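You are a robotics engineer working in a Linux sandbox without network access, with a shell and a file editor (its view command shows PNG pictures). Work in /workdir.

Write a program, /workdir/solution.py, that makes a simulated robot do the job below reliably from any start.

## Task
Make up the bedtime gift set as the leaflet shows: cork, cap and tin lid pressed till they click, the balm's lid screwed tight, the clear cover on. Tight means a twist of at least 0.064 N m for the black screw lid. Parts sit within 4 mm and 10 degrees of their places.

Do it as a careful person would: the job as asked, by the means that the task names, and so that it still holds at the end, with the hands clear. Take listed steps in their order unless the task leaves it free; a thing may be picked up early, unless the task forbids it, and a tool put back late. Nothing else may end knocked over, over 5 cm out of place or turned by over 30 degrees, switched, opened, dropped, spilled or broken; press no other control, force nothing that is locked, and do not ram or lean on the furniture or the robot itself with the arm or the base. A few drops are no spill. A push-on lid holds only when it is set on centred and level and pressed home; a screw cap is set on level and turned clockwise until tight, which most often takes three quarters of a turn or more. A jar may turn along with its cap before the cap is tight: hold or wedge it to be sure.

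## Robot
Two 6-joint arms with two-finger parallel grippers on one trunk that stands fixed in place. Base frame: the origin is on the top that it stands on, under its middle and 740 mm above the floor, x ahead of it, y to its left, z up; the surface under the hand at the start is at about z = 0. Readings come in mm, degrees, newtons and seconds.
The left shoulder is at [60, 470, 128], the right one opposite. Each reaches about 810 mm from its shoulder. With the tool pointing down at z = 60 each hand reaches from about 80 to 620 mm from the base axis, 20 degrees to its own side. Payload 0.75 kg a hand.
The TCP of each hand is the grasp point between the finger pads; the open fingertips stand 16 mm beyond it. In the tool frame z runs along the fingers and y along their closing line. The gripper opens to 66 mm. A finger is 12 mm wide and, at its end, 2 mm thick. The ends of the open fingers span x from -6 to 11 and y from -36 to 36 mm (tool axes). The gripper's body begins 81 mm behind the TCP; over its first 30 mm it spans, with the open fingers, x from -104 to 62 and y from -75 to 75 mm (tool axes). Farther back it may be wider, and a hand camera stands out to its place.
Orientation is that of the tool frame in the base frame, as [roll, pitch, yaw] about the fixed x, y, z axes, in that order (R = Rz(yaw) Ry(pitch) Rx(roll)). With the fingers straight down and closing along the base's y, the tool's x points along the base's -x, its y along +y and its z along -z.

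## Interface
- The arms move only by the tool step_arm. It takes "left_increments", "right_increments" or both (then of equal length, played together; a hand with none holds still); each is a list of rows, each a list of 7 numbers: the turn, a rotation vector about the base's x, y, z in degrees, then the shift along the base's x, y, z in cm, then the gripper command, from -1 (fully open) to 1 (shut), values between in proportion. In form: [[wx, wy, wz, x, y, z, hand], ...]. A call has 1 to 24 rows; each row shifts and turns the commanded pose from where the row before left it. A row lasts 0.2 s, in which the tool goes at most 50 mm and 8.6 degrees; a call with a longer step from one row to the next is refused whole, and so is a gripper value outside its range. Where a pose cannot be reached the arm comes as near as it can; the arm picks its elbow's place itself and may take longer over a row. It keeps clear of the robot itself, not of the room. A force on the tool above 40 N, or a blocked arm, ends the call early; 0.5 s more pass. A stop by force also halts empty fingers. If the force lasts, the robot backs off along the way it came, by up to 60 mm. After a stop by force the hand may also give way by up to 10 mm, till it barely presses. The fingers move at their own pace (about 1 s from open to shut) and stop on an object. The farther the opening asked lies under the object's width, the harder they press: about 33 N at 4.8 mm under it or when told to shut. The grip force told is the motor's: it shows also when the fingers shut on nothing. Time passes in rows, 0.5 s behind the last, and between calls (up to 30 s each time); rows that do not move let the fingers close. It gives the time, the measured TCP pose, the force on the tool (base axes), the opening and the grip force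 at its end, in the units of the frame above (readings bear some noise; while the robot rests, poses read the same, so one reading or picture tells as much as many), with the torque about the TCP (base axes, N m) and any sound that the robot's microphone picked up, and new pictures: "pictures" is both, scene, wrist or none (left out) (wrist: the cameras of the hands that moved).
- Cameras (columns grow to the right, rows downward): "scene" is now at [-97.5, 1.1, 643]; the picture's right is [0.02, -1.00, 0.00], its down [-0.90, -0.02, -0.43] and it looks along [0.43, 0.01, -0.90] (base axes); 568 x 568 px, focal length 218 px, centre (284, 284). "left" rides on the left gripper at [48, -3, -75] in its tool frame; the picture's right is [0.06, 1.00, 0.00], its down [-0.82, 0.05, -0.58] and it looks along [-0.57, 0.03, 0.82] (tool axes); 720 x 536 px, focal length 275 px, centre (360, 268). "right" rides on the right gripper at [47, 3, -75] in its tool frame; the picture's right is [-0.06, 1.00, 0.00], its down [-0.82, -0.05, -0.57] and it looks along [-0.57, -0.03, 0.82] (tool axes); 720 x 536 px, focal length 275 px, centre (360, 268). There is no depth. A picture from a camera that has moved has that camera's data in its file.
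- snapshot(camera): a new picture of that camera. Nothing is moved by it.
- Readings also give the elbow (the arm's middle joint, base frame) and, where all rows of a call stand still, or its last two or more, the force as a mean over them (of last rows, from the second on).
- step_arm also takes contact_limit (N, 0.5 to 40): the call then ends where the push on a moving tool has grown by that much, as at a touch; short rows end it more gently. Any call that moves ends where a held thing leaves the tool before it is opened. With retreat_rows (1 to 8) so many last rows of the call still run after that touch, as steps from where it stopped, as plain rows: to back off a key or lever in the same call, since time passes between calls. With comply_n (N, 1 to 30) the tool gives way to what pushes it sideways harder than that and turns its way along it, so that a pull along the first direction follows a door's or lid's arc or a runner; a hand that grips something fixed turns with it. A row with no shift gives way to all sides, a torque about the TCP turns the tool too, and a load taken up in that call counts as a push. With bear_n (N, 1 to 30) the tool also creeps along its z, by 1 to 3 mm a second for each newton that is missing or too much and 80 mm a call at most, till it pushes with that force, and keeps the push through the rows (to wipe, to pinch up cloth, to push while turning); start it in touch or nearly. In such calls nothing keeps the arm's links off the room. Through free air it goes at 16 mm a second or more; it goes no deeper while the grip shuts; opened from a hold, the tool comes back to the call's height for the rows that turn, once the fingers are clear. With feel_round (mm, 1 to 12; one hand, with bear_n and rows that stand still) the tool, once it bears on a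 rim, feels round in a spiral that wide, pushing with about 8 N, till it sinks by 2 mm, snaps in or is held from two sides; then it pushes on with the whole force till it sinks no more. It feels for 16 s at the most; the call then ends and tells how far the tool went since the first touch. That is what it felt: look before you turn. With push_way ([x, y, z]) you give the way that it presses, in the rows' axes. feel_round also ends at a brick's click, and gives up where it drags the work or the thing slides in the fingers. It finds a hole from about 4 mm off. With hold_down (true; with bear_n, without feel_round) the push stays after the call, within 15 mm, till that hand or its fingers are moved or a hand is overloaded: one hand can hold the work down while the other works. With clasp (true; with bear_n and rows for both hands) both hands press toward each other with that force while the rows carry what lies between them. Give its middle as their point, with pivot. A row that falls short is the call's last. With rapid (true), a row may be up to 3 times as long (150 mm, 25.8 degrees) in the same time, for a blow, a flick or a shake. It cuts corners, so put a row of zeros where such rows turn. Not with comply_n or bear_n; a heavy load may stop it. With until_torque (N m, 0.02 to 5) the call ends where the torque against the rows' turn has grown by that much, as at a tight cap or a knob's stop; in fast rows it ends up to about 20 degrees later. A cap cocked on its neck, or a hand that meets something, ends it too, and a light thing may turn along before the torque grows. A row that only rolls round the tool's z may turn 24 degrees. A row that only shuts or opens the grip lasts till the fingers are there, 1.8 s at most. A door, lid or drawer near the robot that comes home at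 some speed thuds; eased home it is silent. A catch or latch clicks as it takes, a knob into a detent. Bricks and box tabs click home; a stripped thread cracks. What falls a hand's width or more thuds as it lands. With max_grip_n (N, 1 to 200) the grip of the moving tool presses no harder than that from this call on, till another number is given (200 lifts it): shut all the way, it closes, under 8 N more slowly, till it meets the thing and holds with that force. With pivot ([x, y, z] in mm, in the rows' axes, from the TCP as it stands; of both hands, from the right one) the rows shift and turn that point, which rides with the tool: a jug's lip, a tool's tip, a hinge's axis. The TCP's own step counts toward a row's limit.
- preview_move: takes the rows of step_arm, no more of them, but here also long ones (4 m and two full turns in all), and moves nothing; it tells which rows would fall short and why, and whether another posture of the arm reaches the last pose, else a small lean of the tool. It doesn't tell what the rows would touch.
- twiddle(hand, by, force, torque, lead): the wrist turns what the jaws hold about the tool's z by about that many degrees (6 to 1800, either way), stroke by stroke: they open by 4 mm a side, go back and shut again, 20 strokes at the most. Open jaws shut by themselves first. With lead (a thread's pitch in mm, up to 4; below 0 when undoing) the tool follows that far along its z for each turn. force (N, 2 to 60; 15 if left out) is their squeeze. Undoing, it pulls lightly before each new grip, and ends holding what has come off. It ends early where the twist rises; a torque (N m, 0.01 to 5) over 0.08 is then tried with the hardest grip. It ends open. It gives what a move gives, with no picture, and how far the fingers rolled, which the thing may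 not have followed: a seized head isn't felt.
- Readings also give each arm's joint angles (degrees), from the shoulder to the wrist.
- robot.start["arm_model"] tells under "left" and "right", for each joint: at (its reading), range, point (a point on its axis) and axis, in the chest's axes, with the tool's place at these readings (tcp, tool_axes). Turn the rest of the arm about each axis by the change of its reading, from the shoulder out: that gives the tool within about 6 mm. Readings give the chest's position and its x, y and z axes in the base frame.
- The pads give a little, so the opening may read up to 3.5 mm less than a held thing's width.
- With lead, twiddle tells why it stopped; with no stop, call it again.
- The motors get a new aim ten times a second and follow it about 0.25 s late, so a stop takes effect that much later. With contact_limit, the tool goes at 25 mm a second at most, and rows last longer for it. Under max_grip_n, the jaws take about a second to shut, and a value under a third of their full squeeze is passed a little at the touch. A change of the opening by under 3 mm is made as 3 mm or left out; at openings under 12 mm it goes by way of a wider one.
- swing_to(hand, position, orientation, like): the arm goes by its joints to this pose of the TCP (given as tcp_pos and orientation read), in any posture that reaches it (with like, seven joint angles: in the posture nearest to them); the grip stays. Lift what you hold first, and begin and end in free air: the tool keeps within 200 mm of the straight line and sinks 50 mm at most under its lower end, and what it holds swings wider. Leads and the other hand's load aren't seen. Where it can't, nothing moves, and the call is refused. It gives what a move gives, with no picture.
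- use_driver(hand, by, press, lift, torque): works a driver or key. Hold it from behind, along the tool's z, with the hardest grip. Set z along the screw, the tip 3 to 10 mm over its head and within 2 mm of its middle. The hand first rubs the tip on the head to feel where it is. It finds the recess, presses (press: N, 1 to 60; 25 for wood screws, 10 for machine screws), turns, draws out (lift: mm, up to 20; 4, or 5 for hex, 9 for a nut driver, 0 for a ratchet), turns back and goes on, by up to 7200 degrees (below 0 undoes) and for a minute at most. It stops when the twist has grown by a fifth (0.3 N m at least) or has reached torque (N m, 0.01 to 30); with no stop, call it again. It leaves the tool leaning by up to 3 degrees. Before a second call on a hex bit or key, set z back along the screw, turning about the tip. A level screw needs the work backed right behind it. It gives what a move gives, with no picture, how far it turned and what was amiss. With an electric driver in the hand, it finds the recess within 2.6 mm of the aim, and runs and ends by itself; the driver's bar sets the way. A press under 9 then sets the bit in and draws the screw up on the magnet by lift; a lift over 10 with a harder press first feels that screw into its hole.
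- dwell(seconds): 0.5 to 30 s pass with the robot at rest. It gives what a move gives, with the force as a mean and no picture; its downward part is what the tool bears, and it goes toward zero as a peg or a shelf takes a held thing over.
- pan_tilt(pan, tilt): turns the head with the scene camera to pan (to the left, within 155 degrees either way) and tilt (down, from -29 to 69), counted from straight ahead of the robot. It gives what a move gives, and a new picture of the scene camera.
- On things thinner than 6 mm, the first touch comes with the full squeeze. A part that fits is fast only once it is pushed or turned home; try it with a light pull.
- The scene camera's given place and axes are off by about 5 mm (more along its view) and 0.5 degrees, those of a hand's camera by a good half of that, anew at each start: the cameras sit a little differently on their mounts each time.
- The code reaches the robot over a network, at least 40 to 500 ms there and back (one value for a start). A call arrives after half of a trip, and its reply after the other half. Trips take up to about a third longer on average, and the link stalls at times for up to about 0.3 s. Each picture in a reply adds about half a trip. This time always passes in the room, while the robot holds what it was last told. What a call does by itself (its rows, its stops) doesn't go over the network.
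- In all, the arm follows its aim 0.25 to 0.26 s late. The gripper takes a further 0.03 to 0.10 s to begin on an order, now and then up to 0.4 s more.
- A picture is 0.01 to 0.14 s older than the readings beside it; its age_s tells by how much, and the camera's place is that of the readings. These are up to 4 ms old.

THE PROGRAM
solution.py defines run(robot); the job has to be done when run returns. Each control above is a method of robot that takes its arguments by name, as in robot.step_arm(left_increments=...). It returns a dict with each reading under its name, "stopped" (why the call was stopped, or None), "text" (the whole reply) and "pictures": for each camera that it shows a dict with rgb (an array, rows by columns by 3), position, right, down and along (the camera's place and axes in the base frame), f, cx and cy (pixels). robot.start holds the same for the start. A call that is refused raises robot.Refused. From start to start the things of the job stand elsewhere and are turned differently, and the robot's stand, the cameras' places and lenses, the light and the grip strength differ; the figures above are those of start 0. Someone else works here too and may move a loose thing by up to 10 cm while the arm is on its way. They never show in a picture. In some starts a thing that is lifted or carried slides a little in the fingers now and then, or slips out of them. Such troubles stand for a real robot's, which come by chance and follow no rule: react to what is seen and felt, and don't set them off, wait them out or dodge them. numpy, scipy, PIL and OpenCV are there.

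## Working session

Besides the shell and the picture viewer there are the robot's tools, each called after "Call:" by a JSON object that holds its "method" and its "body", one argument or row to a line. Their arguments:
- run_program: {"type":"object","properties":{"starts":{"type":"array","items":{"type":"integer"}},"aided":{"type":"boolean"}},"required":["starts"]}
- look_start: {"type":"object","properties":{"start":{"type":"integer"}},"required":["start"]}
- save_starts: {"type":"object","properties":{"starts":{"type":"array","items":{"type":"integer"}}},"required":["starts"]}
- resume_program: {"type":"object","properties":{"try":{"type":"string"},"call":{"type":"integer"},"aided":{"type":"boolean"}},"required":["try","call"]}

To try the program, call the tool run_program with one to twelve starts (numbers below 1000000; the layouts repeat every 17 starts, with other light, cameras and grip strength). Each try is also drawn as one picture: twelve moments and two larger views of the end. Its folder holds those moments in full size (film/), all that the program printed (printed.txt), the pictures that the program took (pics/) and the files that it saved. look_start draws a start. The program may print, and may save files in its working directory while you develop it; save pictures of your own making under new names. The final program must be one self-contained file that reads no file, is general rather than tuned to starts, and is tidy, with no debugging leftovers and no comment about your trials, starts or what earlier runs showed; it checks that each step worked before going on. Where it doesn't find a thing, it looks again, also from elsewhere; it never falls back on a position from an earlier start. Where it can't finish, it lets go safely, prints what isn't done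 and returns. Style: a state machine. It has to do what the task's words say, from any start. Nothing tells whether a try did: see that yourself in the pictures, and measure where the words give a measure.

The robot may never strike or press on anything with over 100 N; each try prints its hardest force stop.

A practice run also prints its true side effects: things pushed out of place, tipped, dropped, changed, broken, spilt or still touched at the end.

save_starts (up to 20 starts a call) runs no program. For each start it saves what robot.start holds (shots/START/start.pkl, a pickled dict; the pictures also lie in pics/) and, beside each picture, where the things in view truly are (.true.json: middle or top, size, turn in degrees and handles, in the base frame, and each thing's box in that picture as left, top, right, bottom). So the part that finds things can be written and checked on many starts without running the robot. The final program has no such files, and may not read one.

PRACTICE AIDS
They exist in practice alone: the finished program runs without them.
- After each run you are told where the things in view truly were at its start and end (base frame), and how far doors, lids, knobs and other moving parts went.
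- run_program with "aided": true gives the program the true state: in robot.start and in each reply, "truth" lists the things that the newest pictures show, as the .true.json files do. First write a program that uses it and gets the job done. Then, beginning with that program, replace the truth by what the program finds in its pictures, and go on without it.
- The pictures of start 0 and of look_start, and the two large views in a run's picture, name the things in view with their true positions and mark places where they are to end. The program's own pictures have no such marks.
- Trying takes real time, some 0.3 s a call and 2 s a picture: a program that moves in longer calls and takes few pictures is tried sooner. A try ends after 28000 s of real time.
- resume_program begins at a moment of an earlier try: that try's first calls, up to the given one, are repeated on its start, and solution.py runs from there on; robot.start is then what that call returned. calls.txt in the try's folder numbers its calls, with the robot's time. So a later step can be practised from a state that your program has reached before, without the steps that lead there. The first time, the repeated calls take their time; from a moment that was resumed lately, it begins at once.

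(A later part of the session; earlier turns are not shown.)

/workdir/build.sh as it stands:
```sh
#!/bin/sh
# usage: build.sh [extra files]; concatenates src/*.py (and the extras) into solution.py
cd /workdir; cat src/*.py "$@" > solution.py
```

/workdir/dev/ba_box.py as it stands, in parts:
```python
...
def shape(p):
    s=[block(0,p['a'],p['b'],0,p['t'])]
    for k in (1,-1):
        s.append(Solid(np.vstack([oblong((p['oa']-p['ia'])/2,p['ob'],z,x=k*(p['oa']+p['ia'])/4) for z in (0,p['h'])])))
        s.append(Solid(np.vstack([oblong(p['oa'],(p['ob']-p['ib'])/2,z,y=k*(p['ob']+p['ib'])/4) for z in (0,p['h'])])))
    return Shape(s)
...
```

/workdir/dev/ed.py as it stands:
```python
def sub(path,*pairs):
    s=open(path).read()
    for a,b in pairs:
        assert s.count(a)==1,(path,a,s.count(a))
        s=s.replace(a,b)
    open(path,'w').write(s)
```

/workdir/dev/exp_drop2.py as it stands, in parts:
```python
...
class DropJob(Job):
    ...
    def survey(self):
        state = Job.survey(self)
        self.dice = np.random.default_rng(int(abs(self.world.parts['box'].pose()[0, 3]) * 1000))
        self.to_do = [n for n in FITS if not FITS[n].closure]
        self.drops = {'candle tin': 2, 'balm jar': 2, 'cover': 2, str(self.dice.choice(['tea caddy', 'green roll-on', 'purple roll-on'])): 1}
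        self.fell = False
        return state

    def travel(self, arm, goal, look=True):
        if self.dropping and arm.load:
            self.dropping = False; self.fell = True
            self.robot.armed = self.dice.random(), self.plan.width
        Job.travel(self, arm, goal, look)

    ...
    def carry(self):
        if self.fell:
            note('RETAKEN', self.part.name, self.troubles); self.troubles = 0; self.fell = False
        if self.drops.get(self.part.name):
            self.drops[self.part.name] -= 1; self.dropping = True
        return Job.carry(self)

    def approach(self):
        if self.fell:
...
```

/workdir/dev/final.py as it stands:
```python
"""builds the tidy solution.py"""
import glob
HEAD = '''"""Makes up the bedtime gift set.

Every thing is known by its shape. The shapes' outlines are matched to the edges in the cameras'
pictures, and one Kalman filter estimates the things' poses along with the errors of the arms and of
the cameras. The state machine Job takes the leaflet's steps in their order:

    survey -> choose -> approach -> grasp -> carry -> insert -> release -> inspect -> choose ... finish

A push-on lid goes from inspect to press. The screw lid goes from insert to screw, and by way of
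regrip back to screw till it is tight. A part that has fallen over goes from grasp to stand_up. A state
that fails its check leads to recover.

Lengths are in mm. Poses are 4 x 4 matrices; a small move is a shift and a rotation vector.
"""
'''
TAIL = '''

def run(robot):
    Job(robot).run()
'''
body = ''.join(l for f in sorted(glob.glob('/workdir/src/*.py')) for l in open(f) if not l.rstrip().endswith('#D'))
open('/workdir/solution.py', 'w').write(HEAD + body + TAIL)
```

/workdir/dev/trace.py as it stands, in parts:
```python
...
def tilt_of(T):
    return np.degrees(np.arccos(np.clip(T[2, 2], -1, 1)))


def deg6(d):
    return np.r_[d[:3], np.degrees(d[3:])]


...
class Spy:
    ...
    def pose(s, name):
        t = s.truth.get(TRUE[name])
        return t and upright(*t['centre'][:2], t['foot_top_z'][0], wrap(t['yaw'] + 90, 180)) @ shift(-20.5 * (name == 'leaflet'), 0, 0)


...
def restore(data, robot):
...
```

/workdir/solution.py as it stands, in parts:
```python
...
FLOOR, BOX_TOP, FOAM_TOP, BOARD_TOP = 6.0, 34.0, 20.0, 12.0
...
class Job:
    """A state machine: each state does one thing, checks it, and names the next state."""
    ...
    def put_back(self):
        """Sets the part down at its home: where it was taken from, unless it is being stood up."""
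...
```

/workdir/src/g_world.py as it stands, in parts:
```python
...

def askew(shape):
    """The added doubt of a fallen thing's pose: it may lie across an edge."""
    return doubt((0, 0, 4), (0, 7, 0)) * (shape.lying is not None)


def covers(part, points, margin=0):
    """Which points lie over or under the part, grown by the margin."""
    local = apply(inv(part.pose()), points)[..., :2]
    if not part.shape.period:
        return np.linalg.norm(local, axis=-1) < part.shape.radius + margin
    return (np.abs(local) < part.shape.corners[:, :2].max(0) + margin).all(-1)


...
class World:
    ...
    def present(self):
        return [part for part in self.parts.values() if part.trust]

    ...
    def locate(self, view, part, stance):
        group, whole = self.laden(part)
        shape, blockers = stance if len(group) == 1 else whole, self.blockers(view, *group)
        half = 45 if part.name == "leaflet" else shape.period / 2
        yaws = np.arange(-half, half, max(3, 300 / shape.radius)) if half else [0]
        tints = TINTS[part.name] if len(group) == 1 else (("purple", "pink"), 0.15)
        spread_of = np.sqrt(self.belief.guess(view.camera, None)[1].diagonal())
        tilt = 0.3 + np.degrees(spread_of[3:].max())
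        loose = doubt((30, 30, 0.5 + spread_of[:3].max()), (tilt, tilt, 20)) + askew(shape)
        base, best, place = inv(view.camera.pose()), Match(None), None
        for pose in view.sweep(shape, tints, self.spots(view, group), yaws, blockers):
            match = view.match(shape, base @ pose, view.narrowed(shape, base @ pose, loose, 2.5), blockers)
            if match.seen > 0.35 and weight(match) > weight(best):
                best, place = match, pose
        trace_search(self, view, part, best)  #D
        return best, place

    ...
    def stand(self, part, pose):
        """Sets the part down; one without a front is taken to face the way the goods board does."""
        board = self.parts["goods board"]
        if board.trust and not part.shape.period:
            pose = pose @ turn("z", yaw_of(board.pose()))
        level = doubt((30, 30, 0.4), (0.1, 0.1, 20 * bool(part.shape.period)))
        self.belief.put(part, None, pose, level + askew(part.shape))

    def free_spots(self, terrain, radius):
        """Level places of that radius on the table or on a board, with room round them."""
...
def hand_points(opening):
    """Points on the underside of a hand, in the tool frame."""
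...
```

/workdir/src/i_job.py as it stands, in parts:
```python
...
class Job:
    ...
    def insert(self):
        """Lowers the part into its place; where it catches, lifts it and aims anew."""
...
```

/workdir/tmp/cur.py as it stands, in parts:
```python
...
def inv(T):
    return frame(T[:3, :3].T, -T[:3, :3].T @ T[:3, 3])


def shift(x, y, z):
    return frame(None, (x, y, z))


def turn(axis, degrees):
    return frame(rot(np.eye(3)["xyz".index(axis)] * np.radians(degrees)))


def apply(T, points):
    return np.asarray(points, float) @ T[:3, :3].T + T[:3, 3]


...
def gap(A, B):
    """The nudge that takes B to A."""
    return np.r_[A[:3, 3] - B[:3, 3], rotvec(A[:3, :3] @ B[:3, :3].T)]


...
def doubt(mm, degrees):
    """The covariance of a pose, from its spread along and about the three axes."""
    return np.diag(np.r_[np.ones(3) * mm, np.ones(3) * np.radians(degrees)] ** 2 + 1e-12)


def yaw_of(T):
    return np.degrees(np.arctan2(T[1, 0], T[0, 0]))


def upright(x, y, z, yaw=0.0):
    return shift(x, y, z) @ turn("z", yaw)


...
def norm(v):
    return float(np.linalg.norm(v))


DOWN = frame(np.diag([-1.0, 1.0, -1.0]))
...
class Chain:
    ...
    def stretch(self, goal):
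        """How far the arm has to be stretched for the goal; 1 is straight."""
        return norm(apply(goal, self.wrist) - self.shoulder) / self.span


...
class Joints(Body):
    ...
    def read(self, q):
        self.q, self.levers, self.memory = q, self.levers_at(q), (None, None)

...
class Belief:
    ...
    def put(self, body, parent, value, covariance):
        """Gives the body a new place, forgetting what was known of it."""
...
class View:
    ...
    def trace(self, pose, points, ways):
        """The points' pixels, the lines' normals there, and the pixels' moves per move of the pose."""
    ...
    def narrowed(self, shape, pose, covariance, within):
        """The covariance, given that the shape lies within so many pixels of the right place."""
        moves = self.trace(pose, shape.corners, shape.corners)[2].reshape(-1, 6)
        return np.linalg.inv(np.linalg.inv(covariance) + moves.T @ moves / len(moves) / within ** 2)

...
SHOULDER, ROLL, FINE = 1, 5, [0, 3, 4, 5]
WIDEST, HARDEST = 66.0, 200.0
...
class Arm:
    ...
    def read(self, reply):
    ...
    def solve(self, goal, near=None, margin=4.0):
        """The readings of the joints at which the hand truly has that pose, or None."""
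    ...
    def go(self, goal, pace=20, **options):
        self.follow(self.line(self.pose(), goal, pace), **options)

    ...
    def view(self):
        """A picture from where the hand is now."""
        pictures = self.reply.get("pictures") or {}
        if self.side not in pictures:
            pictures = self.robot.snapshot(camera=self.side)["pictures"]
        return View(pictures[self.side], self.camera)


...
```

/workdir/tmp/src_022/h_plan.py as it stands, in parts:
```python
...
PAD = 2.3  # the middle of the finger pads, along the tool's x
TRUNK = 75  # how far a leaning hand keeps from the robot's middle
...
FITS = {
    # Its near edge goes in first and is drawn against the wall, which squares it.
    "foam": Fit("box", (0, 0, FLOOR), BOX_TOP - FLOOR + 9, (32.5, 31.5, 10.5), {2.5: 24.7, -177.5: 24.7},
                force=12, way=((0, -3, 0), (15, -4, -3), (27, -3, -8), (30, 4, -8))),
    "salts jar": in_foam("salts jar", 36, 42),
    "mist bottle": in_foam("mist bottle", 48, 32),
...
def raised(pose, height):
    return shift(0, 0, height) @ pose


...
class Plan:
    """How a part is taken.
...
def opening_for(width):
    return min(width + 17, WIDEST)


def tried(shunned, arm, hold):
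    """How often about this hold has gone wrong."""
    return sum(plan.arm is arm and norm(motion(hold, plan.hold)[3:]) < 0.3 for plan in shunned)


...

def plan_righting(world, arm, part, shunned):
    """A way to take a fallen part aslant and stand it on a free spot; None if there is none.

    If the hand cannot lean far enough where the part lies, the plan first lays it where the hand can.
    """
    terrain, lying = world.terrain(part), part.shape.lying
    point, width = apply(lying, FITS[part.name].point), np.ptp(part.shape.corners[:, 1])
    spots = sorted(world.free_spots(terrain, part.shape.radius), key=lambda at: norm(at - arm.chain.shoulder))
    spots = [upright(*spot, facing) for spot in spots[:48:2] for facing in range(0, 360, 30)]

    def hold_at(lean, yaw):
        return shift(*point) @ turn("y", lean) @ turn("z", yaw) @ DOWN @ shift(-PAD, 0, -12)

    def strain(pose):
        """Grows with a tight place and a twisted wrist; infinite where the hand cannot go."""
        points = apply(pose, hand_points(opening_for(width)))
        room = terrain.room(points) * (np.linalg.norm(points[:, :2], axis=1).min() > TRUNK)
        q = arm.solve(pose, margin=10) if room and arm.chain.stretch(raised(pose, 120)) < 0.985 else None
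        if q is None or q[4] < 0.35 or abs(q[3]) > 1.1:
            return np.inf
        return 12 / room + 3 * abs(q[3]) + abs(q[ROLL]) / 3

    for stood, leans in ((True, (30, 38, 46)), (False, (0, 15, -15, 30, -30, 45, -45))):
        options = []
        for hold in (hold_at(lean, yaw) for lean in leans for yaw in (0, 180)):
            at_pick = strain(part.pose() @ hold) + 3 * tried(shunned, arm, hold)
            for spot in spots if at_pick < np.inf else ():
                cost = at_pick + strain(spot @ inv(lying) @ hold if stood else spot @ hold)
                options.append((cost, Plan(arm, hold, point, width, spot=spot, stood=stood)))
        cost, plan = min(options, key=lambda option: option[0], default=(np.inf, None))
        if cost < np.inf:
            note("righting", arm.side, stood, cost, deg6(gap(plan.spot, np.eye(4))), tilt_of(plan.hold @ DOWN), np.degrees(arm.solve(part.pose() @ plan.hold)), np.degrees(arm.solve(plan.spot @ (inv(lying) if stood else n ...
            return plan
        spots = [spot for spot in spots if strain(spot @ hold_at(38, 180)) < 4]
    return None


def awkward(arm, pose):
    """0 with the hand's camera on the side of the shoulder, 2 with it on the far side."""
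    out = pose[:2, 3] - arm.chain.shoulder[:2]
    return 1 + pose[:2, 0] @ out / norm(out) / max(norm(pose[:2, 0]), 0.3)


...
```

View /workdir/tmp/a.png

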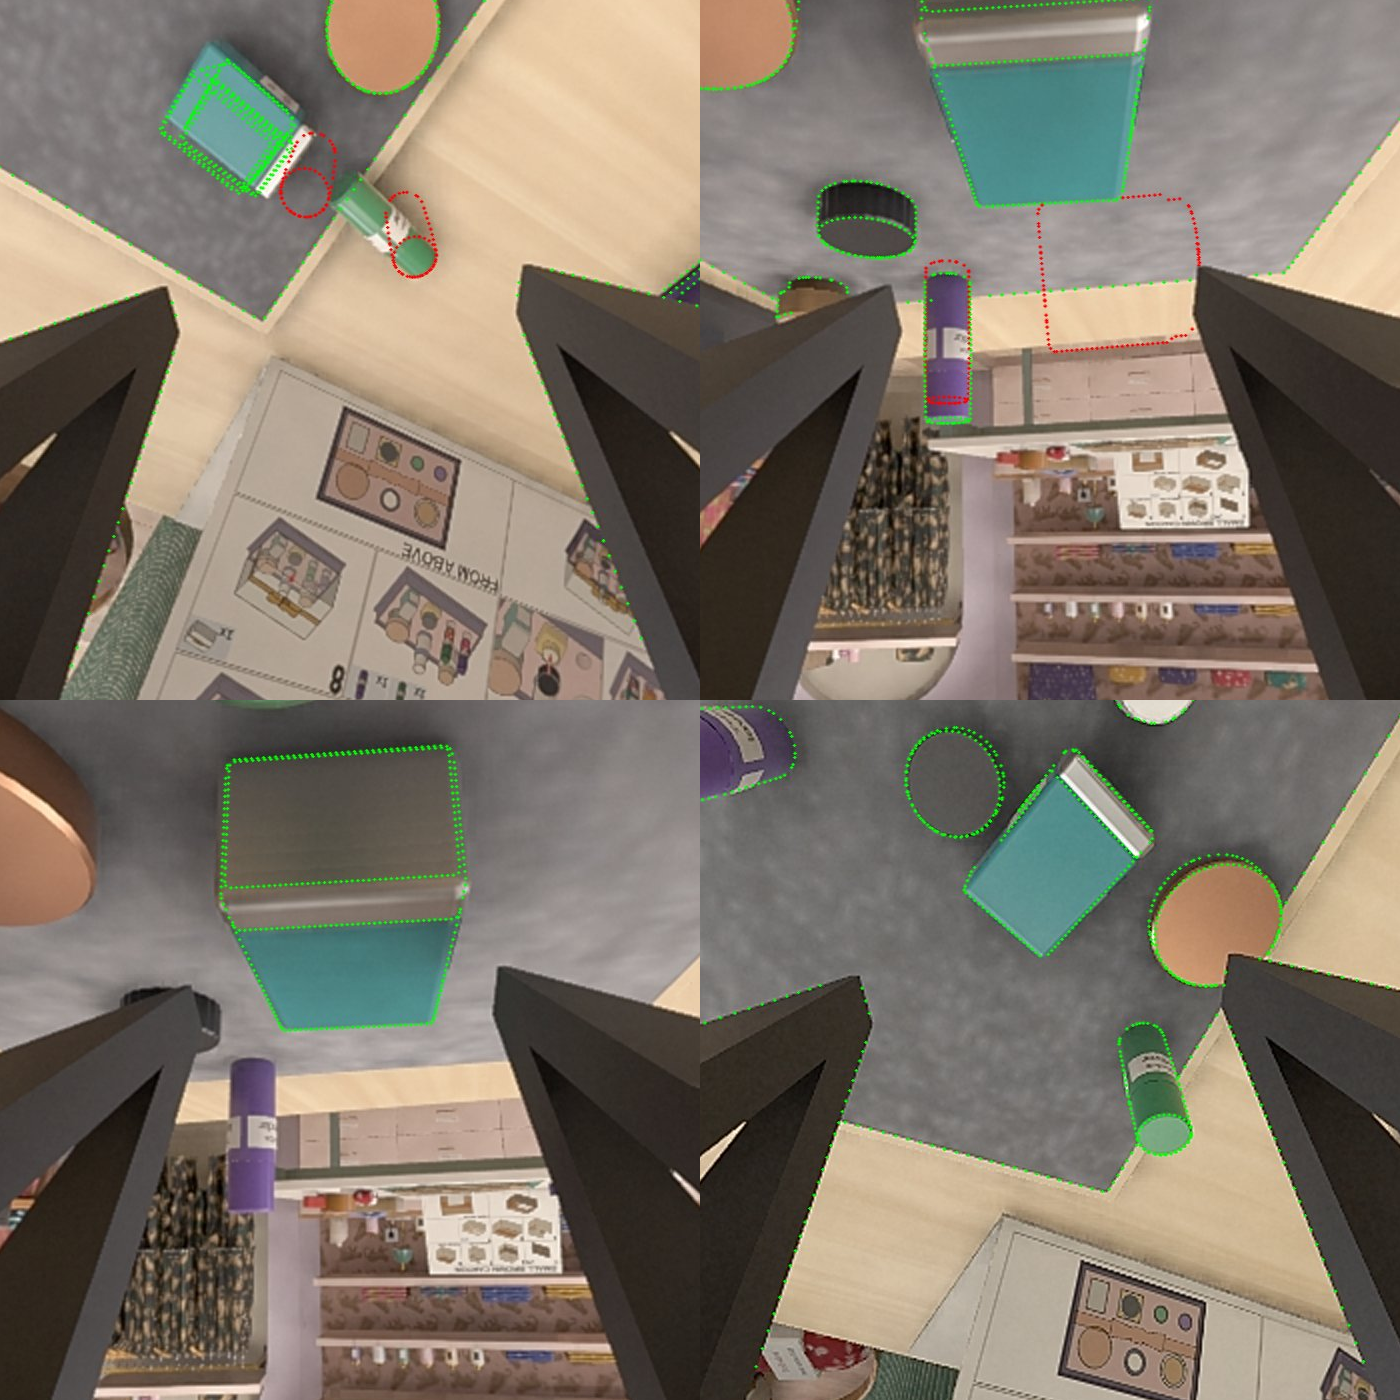

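```bash
cd /workdir; cp -r src tmp/src_023; python3 - <<'E'
import sys; sys.path.insert(0,'dev')
from ed import sub
sub('src/g_world.py',
('''def askew(shape):
    """The added doubt of a fallen thing's pose: it may lie across an edge."""
    return doubt((0, 0, 4), (0, 7, 0)) * (shape.lying is not None)


''',''),
('''        loose = doubt((30, 30, 0.5 + spread_of[:3].max()), (tilt, tilt, 20)) + askew(shape)
''','''        level = doubt((30, 30, 0.5 + spread_of[:3].max()), (tilt, tilt, 20))
'''),
('''            match = view.match(shape, base @ pose, view.narrowed(shape, base @ pose, loose, 2.5), blockers)
''','''            loose = view.narrowed(shape, base @ pose, level + self.askew(part, shape, pose), 2.5)
            match = view.match(shape, base @ pose, loose, blockers)
'''),
('''        self.belief.put(part, None, pose, level + askew(part.shape))
''','''        self.belief.put(part, None, pose, level + self.askew(part, part.shape, pose))

    def askew(self, part, shape, pose):
        """The added doubt of a fallen part's pose, if it lies across the edge of another thing."""
        under = (covers(other, apply(pose, shape.corners)) for other in self.present() if other is not part)
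        across = shape.lying is not None and any(0 < points.mean() < 1 for points in under)
        return doubt((0, 0, 4), (0, 7, 0)) * across
'''))
s=open('src/h_plan.py').read()
a=s.index('def plan_righting'); b=s.index('def awkward')
new='''def plan_righting(world, arm, part, shunned):
    """A way to take a fallen part aslant and stand it on a free spot; None if there is none.

    If the hand cannot lean far enough where the part lies, the plan first lays it where the hand can:
    taken by its sides wherever they are free, or else by its ends.
    """
    terrain, lying = world.terrain(part), part.shape.lying
    neck, (length, width, _) = apply(lying, FITS[part.name].point), np.ptp(part.shape.corners, axis=0)
    spots = sorted(world.free_spots(terrain, part.shape.radius), key=lambda at: norm(at - arm.chain.shoulder))
    spots = [upright(*spot, facing) for spot in spots[:48:2] for facing in range(0, 360, 30)]

    def hold_at(point, yaw, lean):
        return upright(*point, yaw) @ turn("y", lean) @ DOWN @ shift(-PAD, 0, -12)

    def strain(pose, across):
        """Grows with a tight place and a twisted wrist; infinite where the hand cannot go."""
        points = apply(pose, hand_points(opening_for(across)))
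        room = terrain.room(points) * (np.linalg.norm(points[:, :2], axis=1).min() > TRUNK)
        q = arm.solve(pose, margin=10) if room and arm.chain.stretch(raised(pose, 120)) < 0.985 else None
        if q is None or q[4] < 0.35 or abs(q[3]) > 1.1:
            return np.inf
        return 12 / room + 3 * abs(q[3]) + abs(q[ROLL]) / 3

    def best(point, across, holds, stood):
        options = []
        for hold in (hold_at(point, yaw, lean) for yaw, lean in holds):
            at_pick = strain(part.pose() @ hold, across) + 3 * tried(shunned, arm, hold)
            for spot in spots if at_pick < np.inf else ():
                cost = at_pick + strain(spot @ inv(lying) @ hold if stood else spot @ hold, across)
                options.append((cost, Plan(arm, hold, point, across, spot=spot, stood=stood)))
        cost, plan = min(options, key=lambda option: option[0], default=(np.inf, None))
        if cost < np.inf: note("righting", arm.side, stood, cost, point, across, deg6(gap(plan.spot, np.eye(4))), tilt_of(plan.hold @ DOWN), np.degrees(arm.solve(part.pose() @ plan.hold)), np.degrees(arm.solve(plan.spot @ (inv(lying) if stood else np.eye(4)) @ plan.hold)))  #D
        return plan if cost < np.inf else None

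    plan = best(neck, width, [(yaw, sign * lean) for yaw, sign in ((0, 1), (180, -1)) for lean in (30, 38, 46)], True)
    if not plan:
        spots = [spot for spot in spots if strain(spot @ hold_at(neck, 180, -38), width) < 4]
    grips = [(x, width, (0, 180)) for x in (neck[0], 0, -neck[0])] + [(0, length, (90, -90))]
    for x, across, yaws in grips:
        if not plan and across < WIDEST - 5:
            plan = best((x, 0, neck[2]), across, [(yaw, lean) for yaw in yaws for lean in range(-45, 46, 15)], False)
    return plan


'''
open('src/h_plan.py','w').write(s[:a]+new+s[b:])
E
cat > tmp/rr2.py <<'E'
exec(open('/workdir/dev/off.py').read())
exec(open('/workdir/dev/trace.py').read())
exec(open('/workdir/dev/exp_drop2.py').read())
import os; os.makedirs('/tmp/fake',exist_ok=True); os.chdir('/tmp/fake')
note=lambda *a:print('   ',*[np.round(x,1) if isinstance(x,(float,np.ndarray,tuple)) else x for x in a])
# check that the new hold equals the old one
p=(3,0,14)
for lean in (30,):
  print(np.abs(shift(*p)@turn('y',lean)@turn('z',180)-upright(*p,180)@turn('y',-lean)).max())
def after(run,call):
    fs=sorted(glob.glob(f'/workdir/runs/{run}/state*.pkl')); f=[f for f in fs if int(f[-7:-4])>call][0]
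    return restore(open(f,'rb').read(),None)
for run,call,name,z in (('023_start1',160,'tea caddy',12),('023_start4',200,'tea caddy',12),('023_start13',80,'candle tin',0)):
    job=after(run,call); w=job.world; part=w.parts[name]; arm=w.arms['right']
    part.value=upright(*part.value[:2,3],z,yaw_of(part.value))
    t=time.time(); print('==',run,name,np.diag(w.askew(part,part.shape,part.value)).any()); plan=plan_righting(w,arm,part,[]); print(bool(plan),round(time.time()-t,1))
    if not plan:
        for n in ('spray cap','tin lid','cork'): w.parts[n].value=None; w.parts[n].trust=0
        print('lids gone',bool(plan_righting(w,arm,part,[])))
E
python3 tmp/rr2.py; cat dev/exp_drop.py
```

```text
6.123233995736765e-17
== 023_start1 tea caddy False
    righting right False 2.8 [  0.    0.   14.4] 59.8 [ 215. -180.    0.    0.    0.  150.] 0.0 [ 30.6  -4.6 134.9   0.6  49.8 -46.4] [ 61.    7.4 122.3   0.6  50.3  -0.3]
True 1.8
== 023_start4 tea caddy False
    righting right True 4.7 [ 12.1   0.   14.4] 40.0 [ 395. -450.   12.   -0.   -0.  -90.] 38.0 [ 40.2  30.6  91.9 -22.2  90.  145.8] [   2.    39.6   77.8    2.7  115.6    1. ]
True 4.0
== 023_start13 candle tin False
    righting right False 3.2 [  0.   0.  25.] 48.0 [ 275. -120.    0.    0.    0.  -30.] 0.0 [  37.8   25.8   91.8   -3.5   63.  -140.2] [ 59.9  19.4 102.2  -3.5  59.2  -0.1]
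True 1.6


class DropJob(Job):
    """drops parts on purpose, to practise standing them up"""
    def survey(self):
        state = Job.survey(self)
        self.dice = np.random.default_rng(int(abs(self.world.parts['box'].pose()[0, 3]) * 100))
        names = ['green roll-on', 'purple roll-on', 'mist bottle', 'tea caddy', 'salts jar', 'balm jar', 'candle tin', 'spray cap']
        self.to_do = [str(n) for n in self.dice.choice(names, 3, replace=False, p=[.22, .26, .22, .12, .08, .04, .03, .03])]
        self.dropped = set()
        for n in names:
            FITS[n].host, FITS[n].place = 'box', shift(0, -60, 40)
        return state

    def carry(self):
        arm, part = self.arm, self.part
        if part.name in self.dropped:
            note('DONE', part.name, self.troubles, self.robot.told(part.name))
            self.put_back(); self.to_do.pop(0); arm.go(raised(arm.pose(), 40))
            return 'choose'
        self.dropped.add(part.name)
        spot = self.home[:3, 3] + (0, 0, 0)
        if self.dice.random() < 0.5:
            mid = (self.home[:3, 3] + self.world.parts['box'].pose()[:3, 3]) / 2
            spot = min(self.world.free_spots(self.world.terrain(part), 25), key=lambda s: norm(s - mid))
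        lean = turn('z', self.dice.uniform(0, 360))
        lean = lean @ turn('x', 12 if part.shape.height > 65 else 25) @ inv(lean)
        try:
            self.travel(arm, shift(*spot + (0, 0, 45)) @ lean @ frame(part.pose()[:3, :3]) @ inv(part.value), look=False)
            arm.set_fingers(66)
            arm.go(raised(arm.pose(), 60))
        except Trouble as t:
            note('drop failed', t)
        note('DROP', part.name, spot)
        raise Trouble('dropped')

    def approach(self):
        note('truly', self.part.name, self.robot.told(self.part.name))
        return Job.approach(self)


def run(robot):
    DropJob(Spy(robot)).run()
```

```bash
cd /workdir; python3 - <<'E'
s=open('dev/exp_drop2.py').read()
s=s.replace("""        self.to_do = [n for n in FITS if not FITS[n].closure]
        self.drops = {'candle tin': 2, 'balm jar': 2, 'cover': 2, str(self.dice.choice(['tea caddy', 'green roll-on', 'purple roll-on'])): 1}
""","""        self.to_do = [str(self.dice.choice(['salts jar', 'mist bottle'])), 'candle tin', 'tea caddy', str(self.dice.choice(['green roll-on', 'purple roll-on']))]
        self.drops = {n: 2 if n in ('tea caddy', 'candle tin') else 1 for n in self.to_do}
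        for n in self.to_do:
            FITS[n].host, FITS[n].place = 'box', FITS[n].place @ shift(0, 0, FLOOR)
""")
s=s.replace("self.robot.armed = self.dice.random(), self.plan.width","self.robot.armed = 0.05 + 0.4 * self.dice.random(), self.plan.width")
s=s.replace("""            self.drops[self.part.name] -= 1; self.dropping = True
        return Job.carry(self)""","""            self.drops[self.part.name] -= 1; self.dropping = True
            return Job.carry(self)
        self.put_back(); self.to_do.pop(0)
        return 'choose'""")
open('dev/exp_drop3.py','w').write(s)
E
./build.sh dev/trace.py dev/exp_drop3.py; python3 -c "import ast;ast.parse(open('solution.py').read())"; tail -60 solution.py | head -50
```

```text
        go = Spy.__getattr__(s, 'step_arm')
        if not s.armed:
            return go(**k)
        (share, width), s.armed = s.armed, None
        key = [q for q in k if q.endswith('increments')][0]; rows = [list(r) for r in k[key]]
        at = int(1 + share * (len(rows) - 3)); rows = rows[:at + 2]
        for r in rows[at:]:
            r[6] = max(-1, 1 - 2 * (width + 14) / 66)
        r = dict(go(**dict(k, **{key: rows}))); r['stopped'] = 'dropped'
        note('DROP at row', at, 'of', len(k[key]), r[key[:-10] + 'tcp_pos'])
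        return r


class DropJob(Job):
    """the job without its lids, with parts let go on their way"""
    def survey(self):
        state = Job.survey(self)
        self.dice = np.random.default_rng(int(abs(self.world.parts['box'].pose()[0, 3]) * 1000))
        self.to_do = [str(self.dice.choice(['salts jar', 'mist bottle'])), 'candle tin', 'tea caddy', str(self.dice.choice(['green roll-on', 'purple roll-on']))]
        self.drops = {n: 2 if n in ('tea caddy', 'candle tin') else 1 for n in self.to_do}
        for n in self.to_do:
            FITS[n].host, FITS[n].place = 'box', FITS[n].place @ shift(0, 0, FLOOR)
        self.fell = False
        return state

    def travel(self, arm, goal, look=True):
        if self.dropping and arm.load:
            self.dropping = False; self.fell = True
            self.robot.armed = 0.05 + 0.4 * self.dice.random(), self.plan.width
        Job.travel(self, arm, goal, look)

    dropping = False

    def carry(self):
        if self.fell:
            note('RETAKEN', self.part.name, self.troubles); self.troubles = 0; self.fell = False
        if self.drops.get(self.part.name):
            self.drops[self.part.name] -= 1; self.dropping = True
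            return Job.carry(self)
        self.put_back(); self.to_do.pop(0)
        return 'choose'

    def approach(self):
        if self.fell:
            note('truly', self.part.name, self.robot.told(self.part.name))
        return Job.approach(self)

    def choose(self):
        self.fell = False
        return Job.choose(self)
```

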